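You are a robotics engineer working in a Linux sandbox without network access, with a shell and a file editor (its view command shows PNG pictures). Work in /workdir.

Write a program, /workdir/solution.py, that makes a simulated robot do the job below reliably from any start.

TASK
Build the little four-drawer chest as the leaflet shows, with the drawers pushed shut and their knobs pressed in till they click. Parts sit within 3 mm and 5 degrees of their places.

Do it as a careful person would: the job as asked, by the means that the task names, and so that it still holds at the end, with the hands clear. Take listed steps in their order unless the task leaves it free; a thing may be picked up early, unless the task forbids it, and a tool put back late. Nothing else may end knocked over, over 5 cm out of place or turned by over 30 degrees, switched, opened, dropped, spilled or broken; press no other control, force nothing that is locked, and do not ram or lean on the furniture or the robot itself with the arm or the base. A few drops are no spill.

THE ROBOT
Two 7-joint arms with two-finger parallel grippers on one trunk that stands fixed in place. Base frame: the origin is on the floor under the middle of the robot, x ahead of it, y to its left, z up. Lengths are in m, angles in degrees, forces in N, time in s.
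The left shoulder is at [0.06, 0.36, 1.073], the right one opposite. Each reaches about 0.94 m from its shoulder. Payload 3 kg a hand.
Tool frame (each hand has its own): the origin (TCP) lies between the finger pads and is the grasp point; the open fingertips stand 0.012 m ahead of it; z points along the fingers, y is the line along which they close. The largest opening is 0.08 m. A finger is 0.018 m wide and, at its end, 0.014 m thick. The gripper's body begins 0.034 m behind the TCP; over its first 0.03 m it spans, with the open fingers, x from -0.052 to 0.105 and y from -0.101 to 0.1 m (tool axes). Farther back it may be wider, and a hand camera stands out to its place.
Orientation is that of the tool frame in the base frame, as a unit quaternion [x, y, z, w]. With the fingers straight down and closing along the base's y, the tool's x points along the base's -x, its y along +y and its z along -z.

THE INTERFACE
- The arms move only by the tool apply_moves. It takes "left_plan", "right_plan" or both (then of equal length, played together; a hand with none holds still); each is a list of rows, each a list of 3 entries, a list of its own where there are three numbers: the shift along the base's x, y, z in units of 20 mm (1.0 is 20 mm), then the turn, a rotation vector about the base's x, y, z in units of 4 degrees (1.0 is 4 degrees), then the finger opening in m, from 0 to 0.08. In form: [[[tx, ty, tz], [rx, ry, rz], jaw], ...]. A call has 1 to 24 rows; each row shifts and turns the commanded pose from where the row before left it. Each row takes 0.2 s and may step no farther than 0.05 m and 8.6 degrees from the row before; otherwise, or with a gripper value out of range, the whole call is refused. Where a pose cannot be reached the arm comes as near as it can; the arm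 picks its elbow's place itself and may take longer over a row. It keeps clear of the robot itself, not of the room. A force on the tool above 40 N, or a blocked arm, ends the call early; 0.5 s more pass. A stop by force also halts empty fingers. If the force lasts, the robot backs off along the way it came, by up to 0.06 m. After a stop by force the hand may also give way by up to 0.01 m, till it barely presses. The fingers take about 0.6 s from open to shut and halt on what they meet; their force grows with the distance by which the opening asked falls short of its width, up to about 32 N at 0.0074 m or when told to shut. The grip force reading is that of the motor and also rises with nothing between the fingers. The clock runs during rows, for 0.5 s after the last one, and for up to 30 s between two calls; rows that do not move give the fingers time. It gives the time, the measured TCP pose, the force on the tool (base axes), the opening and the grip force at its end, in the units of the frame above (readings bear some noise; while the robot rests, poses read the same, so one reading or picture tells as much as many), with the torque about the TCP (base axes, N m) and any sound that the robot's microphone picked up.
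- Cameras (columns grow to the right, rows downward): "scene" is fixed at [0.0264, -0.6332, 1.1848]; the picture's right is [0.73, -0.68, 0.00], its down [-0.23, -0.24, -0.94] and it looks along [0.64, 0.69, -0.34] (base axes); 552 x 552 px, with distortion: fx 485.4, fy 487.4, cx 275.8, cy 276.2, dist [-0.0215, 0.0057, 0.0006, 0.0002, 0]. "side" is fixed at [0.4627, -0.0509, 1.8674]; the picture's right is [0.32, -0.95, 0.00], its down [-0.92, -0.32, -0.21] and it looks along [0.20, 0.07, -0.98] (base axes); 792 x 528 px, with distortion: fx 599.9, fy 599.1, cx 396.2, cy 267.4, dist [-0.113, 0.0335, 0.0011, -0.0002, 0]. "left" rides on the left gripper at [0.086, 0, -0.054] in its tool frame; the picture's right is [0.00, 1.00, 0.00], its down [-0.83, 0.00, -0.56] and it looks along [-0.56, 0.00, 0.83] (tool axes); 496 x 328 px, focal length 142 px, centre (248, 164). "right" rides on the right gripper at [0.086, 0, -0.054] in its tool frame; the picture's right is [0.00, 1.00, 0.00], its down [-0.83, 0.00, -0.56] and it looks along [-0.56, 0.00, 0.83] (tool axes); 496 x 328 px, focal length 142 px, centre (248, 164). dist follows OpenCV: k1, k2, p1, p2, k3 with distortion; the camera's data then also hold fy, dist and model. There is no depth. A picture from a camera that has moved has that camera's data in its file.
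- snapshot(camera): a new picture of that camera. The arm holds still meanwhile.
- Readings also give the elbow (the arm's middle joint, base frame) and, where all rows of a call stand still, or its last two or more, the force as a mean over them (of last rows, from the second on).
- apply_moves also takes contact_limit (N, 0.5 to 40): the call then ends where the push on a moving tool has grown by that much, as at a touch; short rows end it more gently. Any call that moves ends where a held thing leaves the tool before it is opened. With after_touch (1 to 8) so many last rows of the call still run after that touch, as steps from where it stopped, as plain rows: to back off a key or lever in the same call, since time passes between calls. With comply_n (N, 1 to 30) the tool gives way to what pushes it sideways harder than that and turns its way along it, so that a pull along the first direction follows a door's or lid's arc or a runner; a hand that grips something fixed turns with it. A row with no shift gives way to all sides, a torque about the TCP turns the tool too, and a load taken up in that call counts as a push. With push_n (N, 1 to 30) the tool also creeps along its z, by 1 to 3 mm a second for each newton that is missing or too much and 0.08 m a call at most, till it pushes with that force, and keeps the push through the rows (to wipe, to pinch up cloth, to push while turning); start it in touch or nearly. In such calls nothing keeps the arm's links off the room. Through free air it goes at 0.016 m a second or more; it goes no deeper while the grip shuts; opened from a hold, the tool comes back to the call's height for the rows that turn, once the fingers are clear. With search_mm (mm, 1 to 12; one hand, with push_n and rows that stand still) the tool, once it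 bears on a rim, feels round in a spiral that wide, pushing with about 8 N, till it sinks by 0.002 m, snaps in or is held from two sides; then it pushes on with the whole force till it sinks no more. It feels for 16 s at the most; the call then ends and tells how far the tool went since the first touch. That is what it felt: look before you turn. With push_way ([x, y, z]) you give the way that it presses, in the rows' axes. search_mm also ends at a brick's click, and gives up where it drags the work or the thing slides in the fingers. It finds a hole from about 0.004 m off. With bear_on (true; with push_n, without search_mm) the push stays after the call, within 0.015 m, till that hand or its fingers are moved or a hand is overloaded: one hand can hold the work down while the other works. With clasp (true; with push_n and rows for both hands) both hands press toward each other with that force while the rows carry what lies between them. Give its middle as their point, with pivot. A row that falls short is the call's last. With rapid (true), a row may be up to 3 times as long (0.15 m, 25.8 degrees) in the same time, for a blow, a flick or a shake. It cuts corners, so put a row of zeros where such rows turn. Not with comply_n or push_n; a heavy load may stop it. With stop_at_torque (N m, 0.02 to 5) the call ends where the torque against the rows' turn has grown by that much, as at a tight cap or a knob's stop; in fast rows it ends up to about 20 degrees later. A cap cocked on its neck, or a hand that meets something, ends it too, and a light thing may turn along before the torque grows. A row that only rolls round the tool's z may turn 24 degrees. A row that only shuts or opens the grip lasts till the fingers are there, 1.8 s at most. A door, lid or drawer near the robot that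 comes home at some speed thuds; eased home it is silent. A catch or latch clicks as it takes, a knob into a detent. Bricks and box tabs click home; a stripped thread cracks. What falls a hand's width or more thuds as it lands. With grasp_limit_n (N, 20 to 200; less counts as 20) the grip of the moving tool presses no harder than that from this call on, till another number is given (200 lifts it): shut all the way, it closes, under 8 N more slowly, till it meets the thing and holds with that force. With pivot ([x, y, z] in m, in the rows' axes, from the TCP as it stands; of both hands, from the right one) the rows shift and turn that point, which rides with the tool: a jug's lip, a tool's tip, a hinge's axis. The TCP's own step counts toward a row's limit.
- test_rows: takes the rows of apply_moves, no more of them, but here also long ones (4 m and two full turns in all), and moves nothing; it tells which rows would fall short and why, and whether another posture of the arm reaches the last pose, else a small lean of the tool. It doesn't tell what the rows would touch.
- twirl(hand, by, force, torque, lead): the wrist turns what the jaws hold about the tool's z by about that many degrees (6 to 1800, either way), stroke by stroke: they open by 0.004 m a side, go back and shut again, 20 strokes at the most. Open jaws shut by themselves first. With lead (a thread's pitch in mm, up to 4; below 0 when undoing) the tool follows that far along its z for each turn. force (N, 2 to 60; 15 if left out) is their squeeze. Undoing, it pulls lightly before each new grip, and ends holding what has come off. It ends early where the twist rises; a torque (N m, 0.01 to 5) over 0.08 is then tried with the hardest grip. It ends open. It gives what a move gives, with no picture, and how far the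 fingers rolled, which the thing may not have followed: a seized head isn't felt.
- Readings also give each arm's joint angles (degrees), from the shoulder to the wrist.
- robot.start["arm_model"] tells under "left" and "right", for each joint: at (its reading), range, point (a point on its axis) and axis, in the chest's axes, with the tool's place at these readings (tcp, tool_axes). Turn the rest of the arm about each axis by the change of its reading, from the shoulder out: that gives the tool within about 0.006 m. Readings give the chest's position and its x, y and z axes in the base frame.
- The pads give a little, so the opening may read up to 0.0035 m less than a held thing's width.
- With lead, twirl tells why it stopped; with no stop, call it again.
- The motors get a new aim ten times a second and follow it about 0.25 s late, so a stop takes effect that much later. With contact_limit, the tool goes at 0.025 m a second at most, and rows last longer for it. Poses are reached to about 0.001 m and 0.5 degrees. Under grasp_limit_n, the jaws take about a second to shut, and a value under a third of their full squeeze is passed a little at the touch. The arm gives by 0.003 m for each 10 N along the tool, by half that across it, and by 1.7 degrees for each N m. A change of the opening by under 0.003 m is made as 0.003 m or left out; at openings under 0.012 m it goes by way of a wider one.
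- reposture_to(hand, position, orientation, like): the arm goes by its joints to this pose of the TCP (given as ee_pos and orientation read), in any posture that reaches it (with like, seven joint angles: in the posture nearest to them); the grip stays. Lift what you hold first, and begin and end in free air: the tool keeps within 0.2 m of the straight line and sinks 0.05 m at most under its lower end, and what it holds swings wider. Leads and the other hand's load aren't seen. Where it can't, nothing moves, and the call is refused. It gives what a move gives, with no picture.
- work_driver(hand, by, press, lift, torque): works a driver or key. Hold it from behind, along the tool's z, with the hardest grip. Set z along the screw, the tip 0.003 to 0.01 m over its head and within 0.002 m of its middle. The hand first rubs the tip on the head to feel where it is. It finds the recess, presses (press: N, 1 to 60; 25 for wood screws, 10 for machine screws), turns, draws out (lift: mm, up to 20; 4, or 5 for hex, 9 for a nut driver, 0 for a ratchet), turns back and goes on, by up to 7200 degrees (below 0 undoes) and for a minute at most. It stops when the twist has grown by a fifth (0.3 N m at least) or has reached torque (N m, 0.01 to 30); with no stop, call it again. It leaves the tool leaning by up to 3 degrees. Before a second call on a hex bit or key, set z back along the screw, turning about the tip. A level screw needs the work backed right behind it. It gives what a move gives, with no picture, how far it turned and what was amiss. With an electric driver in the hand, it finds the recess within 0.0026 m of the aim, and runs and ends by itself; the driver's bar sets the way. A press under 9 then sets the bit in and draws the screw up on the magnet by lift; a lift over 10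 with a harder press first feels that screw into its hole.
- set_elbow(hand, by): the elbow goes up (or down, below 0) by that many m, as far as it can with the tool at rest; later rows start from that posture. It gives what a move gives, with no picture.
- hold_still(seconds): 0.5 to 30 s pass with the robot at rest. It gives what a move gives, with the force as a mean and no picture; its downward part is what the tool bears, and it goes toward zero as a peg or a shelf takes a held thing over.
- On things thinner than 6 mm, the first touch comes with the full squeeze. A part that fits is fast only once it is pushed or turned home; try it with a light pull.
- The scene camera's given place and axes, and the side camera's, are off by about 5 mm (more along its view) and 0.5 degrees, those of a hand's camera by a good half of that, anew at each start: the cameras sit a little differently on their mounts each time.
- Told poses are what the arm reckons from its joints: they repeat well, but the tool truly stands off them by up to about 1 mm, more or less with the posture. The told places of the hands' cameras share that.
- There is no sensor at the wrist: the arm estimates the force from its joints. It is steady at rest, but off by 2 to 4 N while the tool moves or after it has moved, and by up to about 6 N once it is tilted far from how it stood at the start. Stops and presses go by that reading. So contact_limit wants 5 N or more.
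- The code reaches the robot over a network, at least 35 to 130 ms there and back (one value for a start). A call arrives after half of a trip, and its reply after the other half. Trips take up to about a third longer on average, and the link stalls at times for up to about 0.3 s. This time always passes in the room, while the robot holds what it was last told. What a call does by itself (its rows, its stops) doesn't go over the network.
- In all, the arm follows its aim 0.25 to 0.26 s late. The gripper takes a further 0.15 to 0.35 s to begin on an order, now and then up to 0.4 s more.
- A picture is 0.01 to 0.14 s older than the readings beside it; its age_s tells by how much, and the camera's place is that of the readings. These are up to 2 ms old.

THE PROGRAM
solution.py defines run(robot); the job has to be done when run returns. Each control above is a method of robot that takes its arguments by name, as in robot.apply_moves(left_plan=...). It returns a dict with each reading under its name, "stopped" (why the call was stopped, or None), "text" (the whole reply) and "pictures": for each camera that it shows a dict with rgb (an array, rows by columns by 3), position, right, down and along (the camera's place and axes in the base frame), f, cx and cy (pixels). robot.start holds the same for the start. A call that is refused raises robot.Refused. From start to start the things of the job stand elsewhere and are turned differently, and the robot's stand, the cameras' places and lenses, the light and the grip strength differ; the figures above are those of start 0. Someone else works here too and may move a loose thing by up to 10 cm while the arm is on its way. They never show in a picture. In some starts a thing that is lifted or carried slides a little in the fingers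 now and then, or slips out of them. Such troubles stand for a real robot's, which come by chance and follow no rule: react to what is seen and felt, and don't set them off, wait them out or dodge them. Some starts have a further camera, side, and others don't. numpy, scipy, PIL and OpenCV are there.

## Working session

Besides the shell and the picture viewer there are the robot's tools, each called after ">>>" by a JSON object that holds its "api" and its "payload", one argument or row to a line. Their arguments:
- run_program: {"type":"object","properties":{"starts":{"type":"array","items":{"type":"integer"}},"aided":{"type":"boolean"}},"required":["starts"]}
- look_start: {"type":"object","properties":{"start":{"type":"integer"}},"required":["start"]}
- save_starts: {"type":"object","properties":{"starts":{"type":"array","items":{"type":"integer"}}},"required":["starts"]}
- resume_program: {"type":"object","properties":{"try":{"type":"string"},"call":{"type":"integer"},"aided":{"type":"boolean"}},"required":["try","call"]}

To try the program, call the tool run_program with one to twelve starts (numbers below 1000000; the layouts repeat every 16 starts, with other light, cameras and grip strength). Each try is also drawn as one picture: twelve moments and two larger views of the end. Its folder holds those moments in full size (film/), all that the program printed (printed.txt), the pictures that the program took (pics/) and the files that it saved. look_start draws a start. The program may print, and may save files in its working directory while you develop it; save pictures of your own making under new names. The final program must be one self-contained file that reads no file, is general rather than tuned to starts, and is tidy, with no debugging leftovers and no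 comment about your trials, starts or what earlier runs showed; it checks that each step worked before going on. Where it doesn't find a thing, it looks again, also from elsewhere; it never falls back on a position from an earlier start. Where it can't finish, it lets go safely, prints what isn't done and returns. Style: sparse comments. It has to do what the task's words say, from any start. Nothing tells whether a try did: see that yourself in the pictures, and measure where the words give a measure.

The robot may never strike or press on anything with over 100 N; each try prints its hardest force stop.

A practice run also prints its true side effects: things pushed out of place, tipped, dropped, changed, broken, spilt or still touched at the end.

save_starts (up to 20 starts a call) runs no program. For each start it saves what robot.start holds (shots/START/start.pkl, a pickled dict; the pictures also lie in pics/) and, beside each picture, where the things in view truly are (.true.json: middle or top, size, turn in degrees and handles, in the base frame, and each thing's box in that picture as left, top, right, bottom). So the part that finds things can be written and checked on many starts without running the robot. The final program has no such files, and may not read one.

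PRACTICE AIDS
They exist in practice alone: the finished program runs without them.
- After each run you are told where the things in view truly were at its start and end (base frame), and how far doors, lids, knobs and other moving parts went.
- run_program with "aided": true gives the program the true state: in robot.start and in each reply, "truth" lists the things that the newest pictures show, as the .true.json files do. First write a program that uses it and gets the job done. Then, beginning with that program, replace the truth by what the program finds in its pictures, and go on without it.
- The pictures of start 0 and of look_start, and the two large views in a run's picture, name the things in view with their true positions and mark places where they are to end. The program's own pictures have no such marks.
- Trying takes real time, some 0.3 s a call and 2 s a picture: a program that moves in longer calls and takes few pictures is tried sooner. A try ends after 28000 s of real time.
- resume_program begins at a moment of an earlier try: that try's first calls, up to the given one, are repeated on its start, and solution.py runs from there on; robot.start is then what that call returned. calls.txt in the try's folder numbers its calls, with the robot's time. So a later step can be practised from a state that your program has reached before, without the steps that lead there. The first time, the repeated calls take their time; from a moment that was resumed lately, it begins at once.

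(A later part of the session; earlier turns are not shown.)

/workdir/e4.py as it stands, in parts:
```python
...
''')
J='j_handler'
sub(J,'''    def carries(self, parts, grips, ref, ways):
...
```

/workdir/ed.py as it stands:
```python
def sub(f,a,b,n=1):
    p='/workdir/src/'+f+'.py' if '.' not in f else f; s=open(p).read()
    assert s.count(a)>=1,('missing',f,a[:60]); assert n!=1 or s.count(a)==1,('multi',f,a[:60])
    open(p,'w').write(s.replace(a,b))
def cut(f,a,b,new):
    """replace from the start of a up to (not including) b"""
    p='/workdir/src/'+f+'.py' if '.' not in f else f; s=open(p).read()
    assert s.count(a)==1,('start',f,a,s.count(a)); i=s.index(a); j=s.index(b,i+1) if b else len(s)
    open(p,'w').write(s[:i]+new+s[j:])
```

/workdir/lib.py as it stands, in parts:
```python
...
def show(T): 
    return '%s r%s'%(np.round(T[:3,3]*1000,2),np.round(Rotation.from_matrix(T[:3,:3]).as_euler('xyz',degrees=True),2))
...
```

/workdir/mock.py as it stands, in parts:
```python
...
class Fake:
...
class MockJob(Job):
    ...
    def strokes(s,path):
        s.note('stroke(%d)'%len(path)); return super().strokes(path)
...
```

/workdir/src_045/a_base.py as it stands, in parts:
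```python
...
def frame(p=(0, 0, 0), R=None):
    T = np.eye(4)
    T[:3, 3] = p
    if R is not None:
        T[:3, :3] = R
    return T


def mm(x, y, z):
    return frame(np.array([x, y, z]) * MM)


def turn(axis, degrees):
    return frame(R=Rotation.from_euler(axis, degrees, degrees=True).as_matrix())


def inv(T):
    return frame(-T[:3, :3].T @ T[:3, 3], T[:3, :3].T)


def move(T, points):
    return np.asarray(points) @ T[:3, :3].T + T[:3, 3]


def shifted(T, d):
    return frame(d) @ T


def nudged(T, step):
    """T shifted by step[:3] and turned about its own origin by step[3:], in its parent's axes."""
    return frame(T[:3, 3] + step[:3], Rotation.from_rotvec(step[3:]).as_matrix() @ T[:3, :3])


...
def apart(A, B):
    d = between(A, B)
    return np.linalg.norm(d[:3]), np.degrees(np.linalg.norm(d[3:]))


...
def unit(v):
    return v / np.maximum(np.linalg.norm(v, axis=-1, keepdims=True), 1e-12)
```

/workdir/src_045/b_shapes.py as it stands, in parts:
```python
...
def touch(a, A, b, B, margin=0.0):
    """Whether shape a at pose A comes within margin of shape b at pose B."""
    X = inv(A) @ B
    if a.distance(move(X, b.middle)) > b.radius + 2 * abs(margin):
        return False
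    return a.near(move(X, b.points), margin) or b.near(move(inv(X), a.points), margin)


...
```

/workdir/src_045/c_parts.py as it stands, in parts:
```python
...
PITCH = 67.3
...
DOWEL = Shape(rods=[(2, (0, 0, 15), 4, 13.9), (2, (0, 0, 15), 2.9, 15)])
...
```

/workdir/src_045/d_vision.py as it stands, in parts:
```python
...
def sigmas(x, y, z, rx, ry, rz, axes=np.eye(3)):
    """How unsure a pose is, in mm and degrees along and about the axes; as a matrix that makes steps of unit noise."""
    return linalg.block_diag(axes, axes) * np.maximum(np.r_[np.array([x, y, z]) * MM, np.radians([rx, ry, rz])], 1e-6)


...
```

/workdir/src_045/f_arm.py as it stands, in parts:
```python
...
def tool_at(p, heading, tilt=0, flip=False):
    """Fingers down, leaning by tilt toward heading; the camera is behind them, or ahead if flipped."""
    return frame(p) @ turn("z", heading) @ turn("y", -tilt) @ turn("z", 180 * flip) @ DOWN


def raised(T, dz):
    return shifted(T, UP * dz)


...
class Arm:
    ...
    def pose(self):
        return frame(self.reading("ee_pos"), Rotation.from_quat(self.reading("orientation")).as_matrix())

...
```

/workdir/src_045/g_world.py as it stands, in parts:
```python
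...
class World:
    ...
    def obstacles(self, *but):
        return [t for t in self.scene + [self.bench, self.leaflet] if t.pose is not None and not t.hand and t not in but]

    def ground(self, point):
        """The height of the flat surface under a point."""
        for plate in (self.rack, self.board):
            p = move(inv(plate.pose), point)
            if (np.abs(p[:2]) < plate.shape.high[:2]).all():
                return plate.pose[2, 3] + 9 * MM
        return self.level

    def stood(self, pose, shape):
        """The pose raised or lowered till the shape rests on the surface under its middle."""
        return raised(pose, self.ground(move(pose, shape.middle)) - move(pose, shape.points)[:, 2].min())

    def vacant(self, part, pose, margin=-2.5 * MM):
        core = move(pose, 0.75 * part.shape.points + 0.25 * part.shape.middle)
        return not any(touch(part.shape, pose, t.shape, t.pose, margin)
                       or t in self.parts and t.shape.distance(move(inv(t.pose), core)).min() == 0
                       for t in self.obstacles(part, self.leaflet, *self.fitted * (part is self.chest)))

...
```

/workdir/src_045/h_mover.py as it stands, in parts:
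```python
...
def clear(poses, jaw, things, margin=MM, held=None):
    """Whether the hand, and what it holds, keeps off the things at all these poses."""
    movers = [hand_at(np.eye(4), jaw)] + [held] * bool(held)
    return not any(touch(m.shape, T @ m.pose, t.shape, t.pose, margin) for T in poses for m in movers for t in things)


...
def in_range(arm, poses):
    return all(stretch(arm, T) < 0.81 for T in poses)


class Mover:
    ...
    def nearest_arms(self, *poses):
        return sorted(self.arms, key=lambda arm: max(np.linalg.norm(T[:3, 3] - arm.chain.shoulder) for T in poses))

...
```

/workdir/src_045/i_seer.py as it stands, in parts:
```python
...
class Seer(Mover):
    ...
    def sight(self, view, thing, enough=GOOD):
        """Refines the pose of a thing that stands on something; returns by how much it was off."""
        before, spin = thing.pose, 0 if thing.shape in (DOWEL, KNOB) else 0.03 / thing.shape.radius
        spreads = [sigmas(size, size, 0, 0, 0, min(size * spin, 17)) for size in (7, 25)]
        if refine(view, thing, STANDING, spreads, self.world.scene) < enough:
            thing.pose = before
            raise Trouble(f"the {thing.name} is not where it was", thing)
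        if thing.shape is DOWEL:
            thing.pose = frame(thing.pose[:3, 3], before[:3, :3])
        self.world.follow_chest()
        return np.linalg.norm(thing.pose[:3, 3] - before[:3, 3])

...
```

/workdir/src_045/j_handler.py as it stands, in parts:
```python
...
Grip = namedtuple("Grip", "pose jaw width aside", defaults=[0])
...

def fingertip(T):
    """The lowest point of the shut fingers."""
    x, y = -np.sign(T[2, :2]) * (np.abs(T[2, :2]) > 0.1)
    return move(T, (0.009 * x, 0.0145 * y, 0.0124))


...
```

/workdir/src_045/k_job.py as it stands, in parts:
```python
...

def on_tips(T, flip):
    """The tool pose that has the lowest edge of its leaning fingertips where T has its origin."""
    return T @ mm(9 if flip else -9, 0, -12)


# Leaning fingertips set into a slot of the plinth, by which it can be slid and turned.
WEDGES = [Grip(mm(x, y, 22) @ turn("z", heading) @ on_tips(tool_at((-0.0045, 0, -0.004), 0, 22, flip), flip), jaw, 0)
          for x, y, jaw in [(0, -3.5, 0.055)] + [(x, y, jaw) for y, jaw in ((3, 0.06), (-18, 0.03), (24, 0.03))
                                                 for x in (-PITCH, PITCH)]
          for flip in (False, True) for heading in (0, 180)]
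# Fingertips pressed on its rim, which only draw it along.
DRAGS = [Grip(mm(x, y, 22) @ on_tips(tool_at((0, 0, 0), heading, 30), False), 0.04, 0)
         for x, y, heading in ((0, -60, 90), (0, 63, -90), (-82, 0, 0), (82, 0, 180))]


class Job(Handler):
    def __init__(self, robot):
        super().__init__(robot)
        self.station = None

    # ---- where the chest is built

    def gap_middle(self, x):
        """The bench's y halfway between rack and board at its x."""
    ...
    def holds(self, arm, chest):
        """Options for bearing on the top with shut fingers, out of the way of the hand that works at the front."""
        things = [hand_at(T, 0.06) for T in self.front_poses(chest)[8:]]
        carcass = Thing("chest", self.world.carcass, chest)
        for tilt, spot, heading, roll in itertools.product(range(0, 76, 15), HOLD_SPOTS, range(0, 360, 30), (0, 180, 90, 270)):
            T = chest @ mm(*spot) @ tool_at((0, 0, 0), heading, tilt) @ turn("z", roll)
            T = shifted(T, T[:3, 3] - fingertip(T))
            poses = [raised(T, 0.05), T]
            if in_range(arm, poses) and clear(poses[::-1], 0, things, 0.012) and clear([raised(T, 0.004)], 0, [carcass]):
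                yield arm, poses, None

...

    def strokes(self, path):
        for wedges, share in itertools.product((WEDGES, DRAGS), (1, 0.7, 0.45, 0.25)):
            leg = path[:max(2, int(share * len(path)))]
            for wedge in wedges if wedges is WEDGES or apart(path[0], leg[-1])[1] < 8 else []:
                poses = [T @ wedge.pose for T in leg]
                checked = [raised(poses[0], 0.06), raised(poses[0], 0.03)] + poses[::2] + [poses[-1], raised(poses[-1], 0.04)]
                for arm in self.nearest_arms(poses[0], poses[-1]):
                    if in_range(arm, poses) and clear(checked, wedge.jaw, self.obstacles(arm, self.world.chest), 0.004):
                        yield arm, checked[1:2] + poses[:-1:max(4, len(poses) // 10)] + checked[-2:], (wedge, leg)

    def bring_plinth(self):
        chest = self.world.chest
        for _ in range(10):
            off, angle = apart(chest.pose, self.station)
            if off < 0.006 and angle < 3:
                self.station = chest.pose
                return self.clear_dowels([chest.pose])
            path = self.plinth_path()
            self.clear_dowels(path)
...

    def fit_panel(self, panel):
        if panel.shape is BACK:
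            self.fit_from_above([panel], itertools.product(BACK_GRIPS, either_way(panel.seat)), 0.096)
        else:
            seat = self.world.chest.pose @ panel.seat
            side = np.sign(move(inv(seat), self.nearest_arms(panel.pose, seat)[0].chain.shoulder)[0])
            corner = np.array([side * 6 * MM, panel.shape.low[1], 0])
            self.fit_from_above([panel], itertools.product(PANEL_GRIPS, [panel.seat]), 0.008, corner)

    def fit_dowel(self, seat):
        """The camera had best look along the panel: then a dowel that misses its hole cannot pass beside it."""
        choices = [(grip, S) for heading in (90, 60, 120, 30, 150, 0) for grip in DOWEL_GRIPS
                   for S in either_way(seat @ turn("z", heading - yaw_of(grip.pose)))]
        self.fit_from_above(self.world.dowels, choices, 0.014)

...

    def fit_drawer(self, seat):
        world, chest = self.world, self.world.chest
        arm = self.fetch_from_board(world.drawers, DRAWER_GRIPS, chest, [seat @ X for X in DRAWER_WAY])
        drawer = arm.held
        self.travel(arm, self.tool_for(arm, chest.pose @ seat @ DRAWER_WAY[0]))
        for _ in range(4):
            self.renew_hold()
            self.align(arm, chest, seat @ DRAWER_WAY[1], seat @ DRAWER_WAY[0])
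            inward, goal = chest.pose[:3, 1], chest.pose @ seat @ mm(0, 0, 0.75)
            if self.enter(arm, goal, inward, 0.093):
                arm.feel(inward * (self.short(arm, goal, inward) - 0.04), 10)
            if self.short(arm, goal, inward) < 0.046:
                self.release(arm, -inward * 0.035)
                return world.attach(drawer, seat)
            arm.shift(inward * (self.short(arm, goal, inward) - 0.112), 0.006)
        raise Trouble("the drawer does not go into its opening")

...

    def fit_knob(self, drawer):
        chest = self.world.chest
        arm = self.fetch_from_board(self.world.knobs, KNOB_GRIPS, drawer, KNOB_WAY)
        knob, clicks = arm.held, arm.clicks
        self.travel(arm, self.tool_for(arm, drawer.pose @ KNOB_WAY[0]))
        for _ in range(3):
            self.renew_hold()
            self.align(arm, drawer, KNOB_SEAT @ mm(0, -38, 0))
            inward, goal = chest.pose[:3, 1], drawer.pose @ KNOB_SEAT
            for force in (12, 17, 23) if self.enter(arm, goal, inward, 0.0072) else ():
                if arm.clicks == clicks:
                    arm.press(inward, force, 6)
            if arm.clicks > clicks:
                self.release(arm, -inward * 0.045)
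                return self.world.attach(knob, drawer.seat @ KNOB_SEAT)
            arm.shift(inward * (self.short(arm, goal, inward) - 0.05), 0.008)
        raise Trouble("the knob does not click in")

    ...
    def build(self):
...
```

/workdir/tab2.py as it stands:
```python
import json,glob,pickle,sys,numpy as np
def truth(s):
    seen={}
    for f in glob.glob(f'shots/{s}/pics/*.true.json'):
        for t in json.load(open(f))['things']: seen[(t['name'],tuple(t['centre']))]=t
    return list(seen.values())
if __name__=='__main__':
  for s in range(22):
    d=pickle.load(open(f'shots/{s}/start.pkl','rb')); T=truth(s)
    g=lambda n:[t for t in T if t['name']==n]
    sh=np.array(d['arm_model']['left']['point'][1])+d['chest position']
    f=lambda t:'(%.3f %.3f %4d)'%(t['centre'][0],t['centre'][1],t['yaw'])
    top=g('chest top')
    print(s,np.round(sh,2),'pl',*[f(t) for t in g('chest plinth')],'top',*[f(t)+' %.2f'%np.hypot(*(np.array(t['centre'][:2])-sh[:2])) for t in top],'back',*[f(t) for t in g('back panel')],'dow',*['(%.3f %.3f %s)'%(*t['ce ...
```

```bash
cd /workdir && cat src/d_vision.py src/d_visionb.py
```

```text
# ---------------------------------------------------------------- vision

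MOUNT = frame((0.086, 0, -0.054), np.array([[0, 1, 0], [-0.8269, 0, -0.5624], [-0.5624, 0, 0.8269]]).T)
BODY_ROW = 268
FINGER_LINES = [((10.6, 2, 7.9), (10.6, 13, 7.9)), ((10.6, 8, -3.7), (10.6, 8, 5.9)),
                ((10.6, 13.1, -3.7), (10.6, 13.4, 5.9)), ((10.8, 16.6, -9.7), (11.7, 23.5, -22.2)),
                ((7.6, 8, -5.7), (-5.4, 8, -5.7)), ((-8.4, 3, -5.7), (-8.4, 8, -5.7))]


class Thing:
    """A part and its pose: in the base frame, or in the tool frame of the hand that holds it."""

    def __init__(self, name, shape, pose=None, hand=None):
        self.name, self.shape, self.pose, self.hand = name, shape, pose, hand
        self.match, self.count = 0.0, 0


class Eye:
    """A hand's camera; its mount is refined from what it sees."""

    def __init__(self, hand):
        self.hand, self.pose = hand, MOUNT.copy()


class View:
    def __init__(self, picture, eye, jaw, other_tool=None):
        self.eye, self.jaw = eye, jaw
        self.rgb = np.asarray(picture["rgb"], np.float32)
        self.rgb = self.rgb * (100 / max(self.rgb[:BODY_ROW].mean(), 20)) ** 0.5
        axes = np.array([picture[k] for k in ("right", "down", "along")]).T
        self.tool = frame(picture["position"], Rotation.from_matrix(axes).as_matrix()) @ inv(MOUNT)
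        self.tools = {hand: self.tool if hand == eye.hand else other_tool for hand in HANDS}
        self.f, self.centre = picture["f"], np.array([picture["cx"], picture["cy"]]) - 0.5
        j = jaw / 2 / MM
        finger = [(-10.5, 10.5, j, j + 16, -12, 13), (-12, 12, j + 2, j + 29, -60, -9)]
        self.fingers = np.array(finger + [(a, b, -d, -c, e, f) for a, b, c, d, e, f in finger]).reshape(-1, 3, 2) * MM

    @property
    def camera(self):
        return self.tool @ self.eye.pose

    def edge_map(self):
        return cv2.GaussianBlur(edge_map(self.rgb), (0, 0), 0.7)

    def parent(self, thing):
        return self.tools[thing.hand] if thing.hand else np.eye(4)

    def placed(self, thing):
        return self.parent(thing) @ thing.pose

    def project(self, points):
        c = move(inv(self.camera), points)
        return c[..., :2] / np.maximum(c[..., 2:], 1e-3) * self.f + self.centre

    def onto_level(self, pixels, z):
        pixels = np.atleast_2d(pixels)
        rays = np.c_[(pixels - self.centre) / self.f, np.ones(len(pixels))] @ self.camera[:3, :3].T
        origin = self.camera[:3, 3]
        return origin + rays * (z - origin[2]) / np.minimum(rays[:, 2:], -1e-3)

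    def sees(self, points, things=(), border=4):
        u, v = self.project(points).T
        seen = (u > border) & (u < self.rgb.shape[1] - 1 - border) & (v > border) & (v < BODY_ROW)
        origin = self.camera[:3, 3]
        seen[seen] = ~boxes_hide(self.fingers, self.eye.pose[:3, 3], move(inv(self.tool), points[seen]))
        for thing in things:
            if thing.pose is None or not seen.any():
                continue
            back = inv(self.placed(thing))
            eye, local = move(back, origin), move(back, points[seen])
            bounds = np.c_[thing.shape.low, thing.shape.high][None]
            hidden = boxes_hide(bounds, eye, local)
            if hidden.any():
                hidden[hidden] = thing.shape.hides(eye, local[hidden])
                seen[seen] = ~hidden
        return seen

    def sample(self, pixels, image=None):
        pixels = pixels.astype(np.float32)
        return cv2.remap(self.rgb if image is None else image, pixels[..., 0], pixels[..., 1], cv2.INTER_CUBIC,
                         borderMode=cv2.BORDER_REPLICATE)

    def edges(self, thing, scene=(), crowd=2.0):
        """The visible edge samples of a thing: own points, pixels, pixel normals, line numbers and axes (3: none)."""
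        T = self.placed(thing)
        points, tangents, outward, line = thing.shape.outline(move(inv(T), self.camera[:3, 3]))
        keep = self.sees(move(T, points + 1e-4 * outward), [thing] + [s for s in scene if s is not thing])
        points, tangents, line = points[keep], tangents[keep], line[keep]
        pixels = self.project(move(T, points))
        step = self.project(move(T, points + MM * tangents)) - pixels
        normals = unit(step)[:, ::-1] * [1, -1]
        keep = np.linalg.norm(step, axis=1) > 0.1
        if crowd and len(pixels) > 1:
            i, j = cKDTree(pixels).query_pairs(crowd + 1.5, output_type="ndarray").T
            gap = np.abs(((pixels[i] - pixels[j]) * normals[i]).sum(1))
            clash = (line[i] != line[j]) & (gap < crowd) & (np.abs((normals[i] * normals[j]).sum(1)) > 0.9)
            keep[i[clash]] = keep[j[clash]] = False
        way = np.where(np.abs(tangents).max(1) > 0.999, np.abs(tangents).argmax(1), 3)
        return points[keep], pixels[keep], normals[keep], line[keep], way[keep]

    def find_edges(self, pixels, normals, line, reach):
        """For each sample, the offset along its normal to the likeliest picture edge, and that edge's strength."""
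        offsets = np.arange(-np.ceil(reach) - 1.5, np.ceil(reach) + 1.6, 0.5)
        grid = pixels[:, None] + offsets[None, :, None] * normals[:, None]
        along = normals[:, None, ::-1] * [1, -1]
        profile = sum(self.sample(grid + s * along) for s in (-1, 0, 1)) / 3
        slope = (profile[:, 2:] - profile[:, :-2]) / (0.5 + profile.mean((1, 2), keepdims=True) / 200)
        total, count = slope.copy(), np.ones(len(slope))
        for k in (1, 2):
            same = (line[k:] == line[:-k]) & (np.linalg.norm(pixels[k:] - pixels[:-k], axis=1) < 7)
            for here, there in ((slice(k, None), slice(None, -k)), (slice(None, -k), slice(k, None))):
                total[here] += slope[there] * same[:, None, None]
                count[here] += same
        size = np.linalg.norm(total, axis=2) / count[:, None]
        before, peak, after = size[:, :-2], size[:, 1:-1], size[:, 2:]
        offsets = offsets[2:-2]
        merit = np.where((peak > before) & (peak >= after), peak ** 0.7 * np.exp(-(offsets / reach) ** 2), 0)
        rows, best = np.arange(len(size)), merit.argmax(1)
        a, b, c = before[rows, best], peak[rows, best], after[rows, best]
        offset = offsets[best] + np.clip(0.25 * (c - a) / np.maximum(2 * b - a - c, 1e-6), -0.25, 0.25)
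        return offset, np.where(merit[rows, best] > 0, b, 0)


def edge_map(image):
    """Edges as vectors: their length is the strength, up to 1, their angle twice that of the gradient."""
    soft = cv2.GaussianBlur(image, (0, 0), 0.6)
    gx, gy = (cv2.Sobel(soft, -1, dx, 1 - dx, scale=1 / 8) for dx in (1, 0))
    size = np.sqrt((gx * gx + gy * gy).sum(2)) + 1e-6
    scale = size * (size + 7 + soft.mean(2) / 14)
    return np.dstack([(gx * gx - gy * gy).sum(2), 2 * (gx * gy).sum(2)]) / scale[..., None]


def doubled(normals):
    return np.c_[normals[:, 0] ** 2 - normals[:, 1] ** 2, 2 * normals[:, 0] * normals[:, 1]]


def sigmas(x, y, z, rx, ry, rz, axes=np.eye(3)):
    """How unsure a pose is, in mm and degrees along and about the axes; as a matrix that makes steps of unit noise."""
    return linalg.block_diag(axes, axes) * np.maximum(np.r_[np.array([x, y, z]) * MM, np.radians([rx, ry, rz])], 1e-6)


def hinged(spread, T):
    """The spread of a pose T that turns about its parent's origin instead of its own."""
    return np.vstack([spread[:3] + np.cross(spread[3:].T, T[:3, 3]).T, spread[3:]])


ON_BENCH = sigmas(20, 20, 0, 0, 0, 10)


def fit(views, free, scene=(), reaches=(3, 2, 1.2)):
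    """Refines the poses of the things and eyes in free ({item: sigmas of its first guess}) from the views' edges."""
    items = list(free)
    things = [t for t in items if isinstance(t, Thing)]
    scene = list(dict.fromkeys(things + list(scene)))
    first = [item.pose.copy() for item in items]
    prior = linalg.block_diag(*(np.linalg.inv(free[item]).T @ np.linalg.inv(free[item]) for item in items))
    for reach in reaches:
        found = []
        for view, thing in itertools.product(views, things):
            points, pixels, normals, line, way = view.edges(thing, scene)
            if len(points):
                offset, strength = view.find_edges(pixels, normals, line, reach)
                spacing = np.linalg.norm(np.gradient(pixels, axis=0), axis=1) if len(pixels) > 1 else 1
                weight = np.clip((strength - 3) / 15, 0, 1) * np.clip(spacing / 3, 0.1, 1)
                weight /= 1 + 0.13 * np.bincount(line, weight)[line]  # the samples of a line share part of their error
                target, worth = pixels + offset[:, None] * normals, np.bincount(line)[line] ** -0.5
                found.append((view, thing, points, target, normals, weight, strength, way, worth))
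        for scale in (reach * 0.6, reach * 0.4, reach * 0.3):
            H = prior.copy()
            g = prior @ np.concatenate([between(T, item.pose) for T, item in zip(first, items)])
            for view, thing, points, target, normals, weight, *_ in found:
                error, blocks = edge_errors(view, thing, points, target, normals)
                J = np.hstack([blocks.get(item, np.zeros((len(error), 6))) for item in items])
                w = weight / (1 + (error / scale) ** 2) ** 2 / 0.7 ** 2
                H += J.T @ (J * w[:, None])
                g += J.T @ (w * error)
            for item, step in zip(items, np.linalg.solve(H, -g).reshape(-1, 6)):
                item.pose = nudged(item.pose, step)
    for thing in things:
        grade(thing, [f for f in found if f[1] is thing])


def grade(thing, found):
    """Sets a thing's match: the share of its edges that show, with most weight on the way they show least in."""
    thing.match, thing.count = 0.0, sum(len(f[2]) for f in found)
    if found:
        hits = np.concatenate([(np.abs(edge_errors(*f[:5])[0]) < 0.7) & (f[6] > 6) for f in found])
        ways, worth = (np.concatenate([f[i] for f in found]) for i in (7, 8))
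        shown, whole = np.bincount(ways, hits * worth), np.bincount(ways, worth)
        telling = whole > 0.08 * whole.sum()
        thing.match = float(2 * shown.sum() / whole.sum() + (shown[telling] / whole[telling]).min()) / 3


def edge_errors(view, thing, points, target, normals):
    T, camera = view.placed(thing), view.camera
    world = move(T, points)
    c = move(inv(camera), world)
    ray = c[:, :2] / c[:, 2:]
    error = ((ray * view.f + view.centre - target) * normals).sum(1)
    slope = (np.c_[normals, -(normals * ray).sum(1)] * view.f / c[:, 2:]) @ camera[:3, :3].T
    R, Q = view.parent(thing)[:3, :3], view.tool[:3, :3]
    return error, {thing: np.c_[slope @ R, np.cross(world - T[:3, 3], slope) @ R],
                   view.eye: -np.c_[slope @ Q, np.cross(world - camera[:3, 3], slope) @ Q]}


def guesses(views, thing, spread, scene=(), count=3, tries=3000):
    """The few distinct poses within spread of the thing's own whose edges fall best on those of the views."""
    steps = np.random.default_rng(0).uniform(-1, 1, (tries, 6)) @ spread.T
    steps[0] = 0
    turns, score = Rotation.from_rotvec(steps[:, 3:]).as_matrix() @ thing.pose[:3, :3], np.zeros(tries)
    for view in views:
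        points, _, normals, line, _ = view.edges(thing, scene, crowd=0)
        if len(points):
            worth = np.cumsum(np.bincount(line)[line] ** -0.5)
            some = np.searchsorted(worth, np.linspace(0, worth[-1], 150))
            placed = points[some] @ turns.transpose(0, 2, 1) + (thing.pose[:3, 3] + steps[:, :3])[:, None]
            found = view.sample(view.project(move(view.parent(thing), placed)), view.edge_map)
            score += (found * doubled(normals[some])).sum((1, 2)) * worth[-1]
    size, best = thing.shape.radius, []
    while len(best) < count and score.max() > -np.inf:
        best.append(steps[score.argmax()])
        score[np.linalg.norm((steps - best[-1]) * [1, 1, 1, size, size, size], axis=1) < 3 * MM] = -np.inf
    return [nudged(thing.pose, step) for step in best]


def best_fit(views, thing, poses, spread, scene=()):
    """Fits the thing from each of the poses and keeps the outcome that matches best."""
    outcomes = []
    for thing.pose in poses:
        fit(views, {thing: spread}, scene)
        outcomes.append((thing.match, thing.count, thing.pose))
    thing.match, thing.count, thing.pose = max(outcomes, key=lambda o: o[0] * o[1] / (o[1] + 10))
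    return thing.match


def locate(views, thing, spread, scene=(), count=3):
    return best_fit(views, thing, guesses(views, thing, spread, scene, count), spread / 2, scene)


def refine(view, thing, near, spreads, scene):
    """Fits the thing where it is thought to be; a pose within one of the spreads has to match clearly better."""
    before = thing.pose
    outcomes = [(best_fit([view], thing, [before], near, scene), 0, thing.pose)]
    for spread in spreads:
        if max(match for match, *_ in outcomes) < 0.85:
            thing.pose = before
            starts = guesses([view], thing, spread, scene)
            outcomes.append((best_fit([view], thing, starts, near, scene), 0.05 + 0.05 * len(outcomes), thing.pose))
    thing.match, _, thing.pose = max(outcomes, key=lambda o: o[0] - o[1])
    return thing.match


def calibrate_on_fingers(view):
    """Sets the camera's place on its hand from where the fingertips show in the picture."""
    wires = [np.add(line, (0, view.jaw / 2 / MM, 0)) * (1, side, 1) for line in FINGER_LINES for side in (-1, 1)]
    fingers, bare = Thing("fingers", Shape(wires=wires), np.eye(4), view.eye.hand), copy.copy(view)
    bare.fingers = view.fingers[:0]
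    starts = guesses([bare], fingers, sigmas(9, 9, 9, 0, 0, 0), tries=8000)
    if best_fit([bare], fingers, starts, sigmas(3, 3, 3, 0, 0, 0)) > 0.4:
        view.eye.pose = inv(fingers.pose) @ view.eye.pose
    return fingers.match


# ---------------------------------------------------------------- searching the bench

class Chart:
    """Views laid onto level planes over a stretch (x0, x1, y0, y1) of a frame."""

    def __init__(self, views, origin, stretch, cell=2 * MM, scene=()):
        self.views, self.origin, self.cell, self.scene = views, origin, cell, scene
        self.corner = np.array([stretch[0], stretch[2]])
        self.size = (int((stretch[1] - stretch[0]) / cell) // 4 * 4, int((stretch[3] - stretch[2]) / cell) // 4 * 4)
        self.layers = {}

    def points(self, cells, z):
        cells = np.reshape(cells, (-1, 2))
        return move(self.origin, np.c_[self.corner + cells * self.cell, np.full(len(cells), z)])

    def laid(self, view, z, image=None):
        """The view's picture on the plane, and per cell a weight that grows with its sharpness."""
        c = move(inv(view.camera), self.points([(0, 1), (1, 0), (0, 0)], z))
        lens = np.array([[view.f, 0, view.centre[0]], [0, view.f, view.centre[1]], [0, 0, 1]])
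        picture = cv2.warpPerspective(view.rgb if image is None else image, lens @ (c - [c[2], c[2], 0 * c[2]]).T,
                                      self.size[::-1], flags=cv2.INTER_LINEAR | cv2.WARP_INVERSE_MAP)
        coarse = np.mgrid[1.5:self.size[0]:4, 1.5:self.size[1]:4].transpose(1, 2, 0)
        points = self.points(coarse, z)
        ray = view.camera[:3, 3] - points
        weight = view.sees(points, self.scene, 8) * (np.maximum(ray[:, 2], 0) / (ray ** 2).sum(1)) ** 3
        return picture, cv2.resize(weight.reshape(coarse.shape[:2]).astype(np.float32), self.size[::-1])

    def blend(self, z, feature, floor=10.0):
        total = count = 0
        for view in self.views:
            picture, weight = self.laid(view, z)
            total, count = total + feature(picture) * weight[..., None], count + weight[..., None]
        return total / (count + floor)

    def spectrum(self, z):
        level = int(round(z / (2 * MM)))
        if level not in self.layers:
            edges = cv2.GaussianBlur(self.blend(level * 2 * MM, edge_map), (0, 0), 0.7)
            self.layers[level] = fft.fft2(-edges[..., 0] + 1j * edges[..., 1], self.padded)
        return self.layers[level]

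    @property
    def padded(self):
        return tuple(fft.next_fast_len(n + 60) for n in self.size)

    def scan(self, shape, rest, yaws, count):
        """The best places (score, pose) for a shape that lies as rest tells, by its upper edges."""
        eye = move(inv(rest), UP * 10)
        points, tangents, outward, _ = shape.outline(eye)
        keep = ~shape.hides(eye, points + 2e-4 * outward) & (np.abs(tangents @ rest[2, :3]) < 0.5)
        keep &= outward @ rest[2, :3] > -0.1
        points, normals = move(rest, points[keep]), tangents[keep] @ rest[:2, :3].T
        bins = np.round((points[:, 2] - points[:, 2].max()) / (7 * MM))
        groups = [bins == b for b in np.unique(bins) if (bins == b).mean() > 0.12]
        spots, angles = points[:, 0] + 1j * points[:, 1], -(normals[:, 0] + 1j * normals[:, 1]) ** 2
        best, best_yaw = np.full(self.size, -1.0), np.zeros(self.size)
        for yaw in yaws:
            spin, product = np.exp(1j * np.radians(yaw)), 0
            for group in groups:
                cells, stamp = spots[group] * spin / self.cell, np.zeros(self.padded, np.complex64)
                np.add.at(stamp, (np.round(cells.real).astype(int), np.round(cells.imag).astype(int)),
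                          angles[group] * spin ** 2)
                product = product + self.spectrum(np.median(points[group, 2])) * fft.fft2(stamp).conj()
            score = fft.ifft2(product).real[:self.size[0], :self.size[1]] / sum(g.sum() for g in groups)
            best_yaw[score > best] = yaw
            best = np.maximum(best, score)
        return [(best[i, j], frame(self.points((i, j), 0)[0], self.origin[:3, :3]) @ turn("z", best_yaw[i, j]) @ rest)
                for i, j in peaks(best, 9, count)]


def peaks(score, width, count):
    cells = np.argwhere((score == ndimage.maximum_filter(score, width)) & (score > 0))
    return cells[np.argsort(-score[tuple(cells.T)])[:count]]


def greenness(rgb):
    r, g, b = np.log(cv2.GaussianBlur(rgb, (0, 0), 0.8) + 5).transpose(2, 0, 1)
    signs = [(2 * g - r - b - 0.1) / 0.12, (g - r + 0.04) / 0.06, (g - b) / 0.04, (g - 3.6) / 0.3]
    return np.clip(np.min(signs, 0), 0, 1)[..., None]


def paleness(rgb):
    r, _, b = np.log(cv2.GaussianBlur(rgb, (0, 0), 1) + 15).transpose(2, 0, 1)
    disc = cv2.getStructuringElement(cv2.MORPH_ELLIPSE, (9, 9))
    warmer, lighter = (cv2.morphologyEx(x, cv2.MORPH_TOPHAT, disc) for x in (r - b, r))
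    return (np.clip(warmer + 0.25 * lighter, 0, 0.25) * np.clip((0.75 - r + b) / 0.2, 0, 1))[..., None]


def glint(rgb):
    red = np.log(cv2.GaussianBlur(rgb[..., 0], (0, 0), 0.7) + 15)
    disc = cv2.getStructuringElement(cv2.MORPH_ELLIPSE, (7, 7))
    return np.clip(cv2.morphologyEx(red, cv2.MORPH_TOPHAT, disc), 0, 0.7)[..., None]


def brassiness(rgb):
    r, g, b = np.log(cv2.GaussianBlur(rgb, (0, 0), 1) + 15).transpose(2, 0, 1)
    return (np.clip(2 * g - r - b - 0.05, 0, 0.25) * np.clip((r - g) / 0.04, 0, 1))[..., None]


def find_mat(views, z):
    """The frame at the middle of the mat's front edge, x pointing into the bench; None if no mat shows."""
    chart = Chart(views, np.eye(4), (-0.1, 1.3, -1.1, 1.1), 5 * MM)
    green = ndimage.binary_opening(chart.blend(z, greenness, 0.3)[..., 0] > 0.5)
    labels, _ = ndimage.label(ndimage.binary_dilation(green, iterations=5))
    sizes = np.bincount(labels[green], minlength=1)
    if sizes.max() * chart.cell ** 2 < 0.01:
        return None
    points = chart.points(np.argwhere(green & (labels == sizes.argmax())), z)
    bearing, options = np.degrees(np.arctan2(*points.mean(0)[1::-1])), []
    for yaw in bearing + np.arange(-40, 40.1, 0.5):
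        x, y, _ = move(turn("z", -yaw), points).T
        front = np.percentile(x, 0.3)
        middle = np.percentile(y, [1, 99]).mean()
        options.append((np.exp((front - np.maximum(x, front)) / 0.02).sum(), turn("z", yaw) @ frame((front, middle, z))))
    return max(options, key=lambda o: o[0])[1]


def bench_height(views, mat):
    """The level at which the views agree best on the mat's outline."""
    chart = Chart(views, mat, (-0.2, 0.5, -0.4, 0.4), 4 * MM)
    outlines = [greenness(view.rgb)[..., 0] for view in views]
    levels, scores = np.arange(-0.15, 0.15, 4 * MM), []
    for z in levels:
        laid = [chart.laid(view, z, outline) for view, outline in zip(views, outlines)]
        maps = np.array([(g - cv2.GaussianBlur(g, (0, 0), 2)) * (w > 1) for g, w in laid])
        scores.append((maps.sum(0) ** 2).sum() / ((maps ** 2).sum() + 1e-6))
    return mat[2, 3] + levels[np.argmax(scores)]
```

```bash
cd /workdir && cat > /tmp/e.py <<'E'
import sys; sys.path.insert(0,'/workdir')
from ed import *
cut('k_job','def on_tips(T, flip):','class Job(Handler)','''# Leaning fingertips set into a slot of the plinth, by which it can be slid and turned.
WEDGES = [Grip(on_tips(mm(x, y, 22) @ turn("z", heading) @ tool_at((-0.0045, 0, -0.004), 0, 22, flip)), jaw, 0)
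          for x, y, jaw in [(0, -3.5, 0.055)] + [(x, y, jaw) for y, jaw in ((3, 0.06), (-18, 0.03), (24, 0.03))
                                                 for x in (-PITCH, PITCH)]
          for flip in (False, True) for heading in (0, 180)]
# A finger's corner hooked into an end of the middle slot: it reaches farther, but only draws the plinth along.
HOOKS = [Grip(on_tips(mm(0, y, 19) @ turn("z", heading) @ mm(5, -3.75 * side, 0) @ turn("x", 18 * side)
                      @ tool_at((0, 0, 0), 0, tilt, flip), 0.07), 0.07, 0)
         for y, heading in ((-50.25, 90), (43.25, -90)) for tilt, flip in ((28, False), (36, True)) for side in (1, -1)]


''')
sub('k_job','''            T = chest @ mm(*spot) @ tool_at((0, 0, 0), heading, tilt) @ turn("z", roll)
            T = shifted(T, T[:3, 3] - fingertip(T))
''','''            T = on_tips(chest @ mm(*spot) @ tool_at((0, 0, 0), heading, tilt) @ turn("z", roll))
''')
cut('k_job','    def strokes(self, path):','    def bring_plinth','''    def strokes(self, path):
        """Options for sliding the plinth along the path, or along as much of it as may be."""
        legs = [(WEDGES, path[:max(2, int(share * len(path)))]) for share in (1, 0.7, 0.45, 0.25)]
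        for length in (0.075, 0.035):
            leg = [frame(T[:3, 3], path[0][:3, :3]) for T in path if apart(path[0], T)[0] < length]
            way = unit(move(inv(path[0]), leg[-1][:3, 3]))
            legs.append(([hook for hook in HOOKS if np.sign(hook.pose[1, 3]) * way[1] > 0.6], leg))
        for wedge, leg in ((wedge, leg) for wedges, leg in legs for wedge in wedges):
            poses = [T @ wedge.pose for T in leg]
            before, after = [raised(poses[0], 0.06), raised(poses[0], 0.03)], [poses[-1], raised(poses[-1], 0.04)]
            for arm in self.nearest_arms(poses[0], poses[-1]):
                things = self.obstacles(arm, self.world.chest)
                if in_range(arm, poses) and clear(before + poses[::2] + after, wedge.jaw, things, 0.004):
                    yield arm, before[1:] + poses[:-1:max(4, len(poses) // 10)] + after, (wedge, leg)

''')
sub('j_handler','''def fingertip(T):
    """The lowest point of the shut fingers."""
    x, y = -np.sign(T[2, :2]) * (np.abs(T[2, :2]) > 0.1)
    return move(T, (0.009 * x, 0.0145 * y, 0.0124))
''','''def fingertip(T, jaw=0.0):
    """The lowest point of the fingers, or the middle of their lowest edge."""
    x, y = -np.sign(T[2, :2]) * (np.abs(T[2, :2]) > 0.1)
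    return move(T, (0.009 * x, (0.0145 + jaw / 2) * y, 0.0124))


def on_tips(T, jaw=0.0):
    """The tool pose that has the lowest point of its fingers where T has its origin."""
    return shifted(T, T[:3, 3] - fingertip(T, jaw))
''')
sub('i_seer','''        spreads = [sigmas(size, size, 0, 0, 0, min(size * spin, 17)) for size in (7, 25)]
''','''        spreads = [sigmas(size, size, 0, 0, 0, min(size * spin, 17)) for size in (7, 25)[:1 + (thing.shape is not DOWEL)]]
''')
E
cat ed.py; python3 /tmp/e.py; cat mock.py
```

```text
def sub(f,a,b,n=1):
    p='/workdir/src/'+f+'.py' if '.' not in f else f; s=open(p).read()
    assert s.count(a)>=1,('missing',f,a[:60]); assert n!=1 or s.count(a)==1,('multi',f,a[:60])
    open(p,'w').write(s.replace(a,b))
def cut(f,a,b,new):
    """replace from the start of a up to (not including) b"""
    p='/workdir/src/'+f+'.py' if '.' not in f else f; s=open(p).read()
    assert s.count(a)==1,('start',f,a,s.count(a)); i=s.index(a); j=s.index(b,i+1) if b else len(s)
    open(p,'w').write(s[:i]+new+s[j:])
"""kinematic mock: perfect perception, own IK. python3 mock.py starts..."""
from lib import *
import sys,time
from tab2 import truth
class Refused(Exception): pass
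class Fake:
    Refused=Refused
    def __init__(s,n):
        s.start=pickle.load(open(f'shots/{n}/start.pkl','rb')); st=s.start
        chest=frame(st['chest position'],np.array(st['chest axes']).T)
        s.ch={h:Chain(st['arm_model'][h],chest) for h in HANDS}; s.q={h:np.radians(st[h+'_joint angles']) for h in HANDS}
        s.T={h:frame(st[h+'_ee_pos'],Rotation.from_quat(st[h+'_orientation']).as_matrix()) for h in HANDS}; s.w={h:0.08 for h in HANDS}; s.t=0; s.log=[]; s.rep=0
    def follow(s,h,plan,fine):
        T,q=s.T[h],s.q[h][None]; ok=True
        for r in plan:
            B=nudged(T,np.r_[np.array(r[0])*0.02,np.radians(r[1])*4])
            if fine: assert np.linalg.norm(r[0])<=2.5001 and np.linalg.norm(r[1])<=2.1501,r
            for X in sampled([T,B],0.05,12)[1:]:
                q,re_,_=s.ch[h].solve(X,q,5)
                if not re_[0] or s.ch[h].margin(q)[0]<8: q,re_,_=s.ch[h].solve(X,q,40)
                ok&=bool(re_[0])
            T=B
        return T,q[0],ok
    def reply(s,text=''):
        d={'stopped':None,'text':text,'time_s':s.t}
        for h in HANDS: d.update({h+'_ee_pos':s.T[h][:3,3],h+'_orientation':Rotation.from_matrix(s.T[h][:3,:3]).as_quat(),h+'_joint angles':np.degrees(s.q[h]),h+'_gripper_width':s.w[h]})
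        return d
    def apply_moves(s,**k):
        h='left' if 'left_plan' in k else 'right'; plan=k[h+'_plan']; assert 0<len(plan)<=24
        if 'contact_limit' in k and s.stop: plan=[[list(np.array(r[0])*s.stop),r[1],r[2]] for r in plan]
        s.T[h],s.q[h],ok=s.follow(h,plan,True); s.t+=0.2*len(plan)+0.6
        if not ok: print('   !short',h,show(s.T[h]),np.degrees(s.q[h]).round())
        s.w[h]=max(plan[-1][2],s.width.get(h,0))
        return s.reply('heard: snap' if k.get('push_n',0)>=12 else '')
    width={}; stop=None
    def test_rows(s,**k):
        h='left' if 'left_plan' in k else 'right'; assert len(k[h+'_plan'])<=24
        return {'text':'' if s.follow(h,k[h+'_plan'],False)[2] else 'fall short'}
    def set_elbow(s,hand,by):
        q=s.q[hand].copy(); q[2]*=0.3; q2,ok,_=s.ch[hand].solve(s.T[hand],q[None],30)
        if ok[0]: s.q[hand]=q2[0]
        return s.reply()
    def reposture_to(s,hand,position,orientation,like):
        T=frame(position,Rotation.from_quat(orientation).as_matrix()); q,ok,_=s.ch[hand].solve(T,np.radians([like]),40)
        if not ok[0]: raise Refused()
        s.T[hand],s.q[hand]=T,q[0]; s.t+=4; s.rep+=1
        return s.reply()
def layout(n):
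    th=truth_things(truth(n%16)+truth(n%16+16) if n%16<6 else truth(n%16)); W={}
    for t in th:
        if not any(apart(t.pose,o.pose)[0]<0.004 for o in W.get(t.shape,[])): W.setdefault(t.shape,[]).append(t)
    return W
EDGE={3,7,8,9,11,13,15}
class MockJob(Job):
    def find_bench(s):
        w=s.world; L=layout(s.n); Rb=turn('z',-45 if s.n%16==1 else 0)
        w.rack.pose=L[BACK][0].pose@inv(w.panels[3].home)
        ds=L[DRAWER]; M=ds[0].pose; M=min(ds,key=lambda t:(inv(M)@t.pose)[0,3]).pose; w.board.pose=M@inv(w.drawers[0].home)
        y=move(inv(Rb),(w.rack.pose[:3,3]+w.board.pose[:3,3])/2)[1]
        w.bench.pose=Rb@frame((0.595 if s.n%16 in EDGE else 0.545,y,0.74))
        w.leaflet.shape=Shape(np.array([((0.35 if s.n%16 in EDGE else 0.385)+0.3*z,0.6,-0.4,0.4,z,z+0.03) for z in np.arange(0,0.3,0.03)])/MM,step=12)
    def survey(s):
        s.views_from(SURVEY); w=s.world; L=layout(s.n); w.leaflet.pose=w.bench.pose
        for p in w.parts:
            if p.holder: p.pose=p.holder.pose@p.home
        w.chest.pose=L[PLINTH][0].pose; w.top.pose=L[TOP][0].pose
        ds=[frame(t.pose[:3,3]) for t in L[DOWEL]]
        if len(ds)<2: ds.append(w.rack.pose@mm(112,0,9))
        for d,T in zip(w.dowels,ds): d.pose=T
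    def sight(s,*a,**k): return 0
    def sight_held(s,*a): pass
    def choose_station(s):
        t=time.time(); super().choose_station(); X=inv(s.world.bench.pose)@s.station@inv(FACING); s.note('station(%.0f %.0f %.0f) %.1fs'%(X[0,3]*1e3,X[1,3]*1e3,yaw_of(X),time.time()-t))
    def note(s,x): print(x,end=' ',flush=True)
    def grasp(s,arm,part,grip):
        s.note('%s:%s%s'%(arm.hand[0].upper(),part.name[:4],'*'*s.robot.rep)); s.robot.rep=0
        g=arm.grip
        def gg(j):
            s.robot.width={arm.hand:grip.width} if j==0 else {}; arm.grip=g; return g(j)
        arm.grip=gg; super().grasp(arm,part,grip)
    def release(s,arm,away): s.robot.width={}; super().release(arm,away)
    def tamp(s,*a): pass
    def triangulate(s,arm,v,d):
        r=super().triangulate(arm,v,d); s.note('t%.0f%s'%(np.degrees(np.arccos(min(1,-arm.pose[2,2]))),'' if r else 'NOTRI'))
    def strokes(s,path):
        s.note('stroke(%d)'%len(path)); return super().strokes(path)
    def set_down(s,*a): s.note("down"); super().set_down(*a)
    def steady_chest(s):
        if not s.steadying:
            super().steady_chest(); X=inv(s.world.chest.pose)@s.steadying.pose; s.note('hold(%.0f %.0f t%.0f)'%(X[0,3]*1e3,X[1,3]*1e3,np.degrees(np.arccos(min(1,-X[2,2])))))
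Arm.look=lambda s:None
fit=locate=lambda *a,**k:None
import lib; lib.fit=lib.locate=fit; lib.misfit=lambda *a:0; World.slot_contrast=lambda *a:1
if __name__=='__main__':
  for n in map(int,sys.argv[1:]):
    t=time.time(); print('==',n,end=' '); f=Fake(n); j=MockJob(f); j.n=n
    try: j.build(); j.withdraw()
    except Trouble as e: print('TROUBLE',e,end=' ')
    print('| sim %.0f real %.0f'%(f.t,time.time()-t))
```

```bash
cd /workdir && cat > msweep.py <<'E'
"""mock with one part moved: msweep.py kind seed0 seed1"""
from mock import *
import io,contextlib
kind=sys.argv[1]
class Done(Exception): pass
class J(MockJob):
    def shove(s,p,rng):
        w=s.world; T0=p.pose
        for _ in range(500):
            a=rng.uniform(0,2*np.pi); d=rng.uniform(0.04,0.1)
            T=w.stood(nudged(T0,np.r_[d*np.cos(a),d*np.sin(a),0,0,0,rng.uniform(-0.3,0.3)]),p.shape)
            pts=move(T,p.shape.points); low=pts[pts[:,2]<pts[:,2].min()+0.002]
            if len({w.ground(x) for x in low})>1: continue
            if w.vacant(p,raised(T,0.002),0.001) and not touch(p.shape,T,w.leaflet.shape,w.leaflet.pose,0.003) and move(inv(w.bench.pose),pts)[:,0].min()>0:
                p.pose=T; s.info='%s %s'%(p.name,show(inv(w.bench.pose)@T)); return
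        raise Done()
    def attempt(s,step,*a):
        w=s.world; n=step.__name__
        if not s.info:
            if kind=='plinth' and n=='bring_plinth': s.shove(w.chest,s.rng)
            if kind=='top' and n=='fit_top': s.shove(w.top,s.rng)
            if kind=='dowel' and n=='fit_dowel': s.shove(w.dowels[s.rng.integers(2)],s.rng)
            if kind=='drawer' and n=='fit_drawer': s.shove(w.drawers[s.rng.integers(4)],s.rng)
            if kind=='knob' and n=='fit_knob': s.shove(w.knobs[s.rng.integers(4)],s.rng)
        elif n=={'plinth':'fit_panel','top':'fit_drawer','dowel':'fit_top','drawer':'fit_knob','knob':''}[kind]: raise Done()
        super().attempt(step,*a)
for seed in range(int(sys.argv[2]),int(sys.argv[3])):
    f=Fake(seed%16); j=J(f); j.n=seed%16; j.rng=np.random.default_rng(seed); j.info=''; out=io.StringIO(); res='ok'
    with contextlib.redirect_stdout(out):
        try: j.build()
        except Done: pass
        except Trouble as e: res='FAIL %s'%e
    o=out.getvalue()
    if res!='ok' or 'trouble' in o or '-v' in sys.argv: print(seed,res,j.info,'|',sorted(set(re.findall('trouble: (.*)',o))),o[-200:].replace('\n',' ') if '-v' in sys.argv else '',flush=True)
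print(kind,'done')
E
export OMP_NUM_THREADS=1; time ( (python3 msweep.py plinth 0 48 > /tmp/s0.txt 2>&1 & python3 msweep.py plinth 48 96 > /tmp/s1.txt 2>&1; wait) ); cat /tmp/s0.txt /tmp/s1.txt | cut -c1-250
```

```text
8 FAIL a dowel is in the plinth's way plinth [171.99   3.57   0.  ] r[   0.      0.   -106.35] | ["a dowel is in the plinth's way"] 
12 FAIL a dowel is in the plinth's way plinth [235.22  28.32   0.  ] r[  0.     0.   173.74] | ["a dowel is in the plinth's way"] 
25 FAIL a dowel is in the plinth's way plinth [205.9   -6.55   0.  ] r[  0.     0.   165.45] | ["a dowel is in the plinth's way"] 
30 FAIL a dowel is in the plinth's way plinth [194.48  25.45   0.  ] r[   0.      0.   -103.48] | ["a dowel is in the plinth's way"] 
35 FAIL a dowel is in the plinth's way plinth [189.54  35.59   0.  ] r[   0.      0.   -168.32] | ["a dowel is in the plinth's way"] 
45 FAIL a dowel is in the plinth's way plinth [199.73 -25.47   0.  ] r[ 0.    0.   -0.94] | ["a dowel is in the plinth's way"] 
plinth done
59 FAIL a dowel is in the plinth's way plinth [221.27   2.19   0.  ] r[ 0.    0.   -2.68] | ["a dowel is in the plinth's way"] 
67 FAIL a dowel is in the plinth's way plinth [239.12  32.66   0.  ] r[   0.      0.   -178.52] | ["a dowel is in the plinth's way"] 
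91 FAIL a dowel is in the plinth's way plinth [176.68 -14.98   0.  ] r[ 0.    0.   17.72] | ["a dowel is in the plinth's way"] 
plinth done
real	2m39.111s
user	5m15.529s
sys	0m0.235s
```

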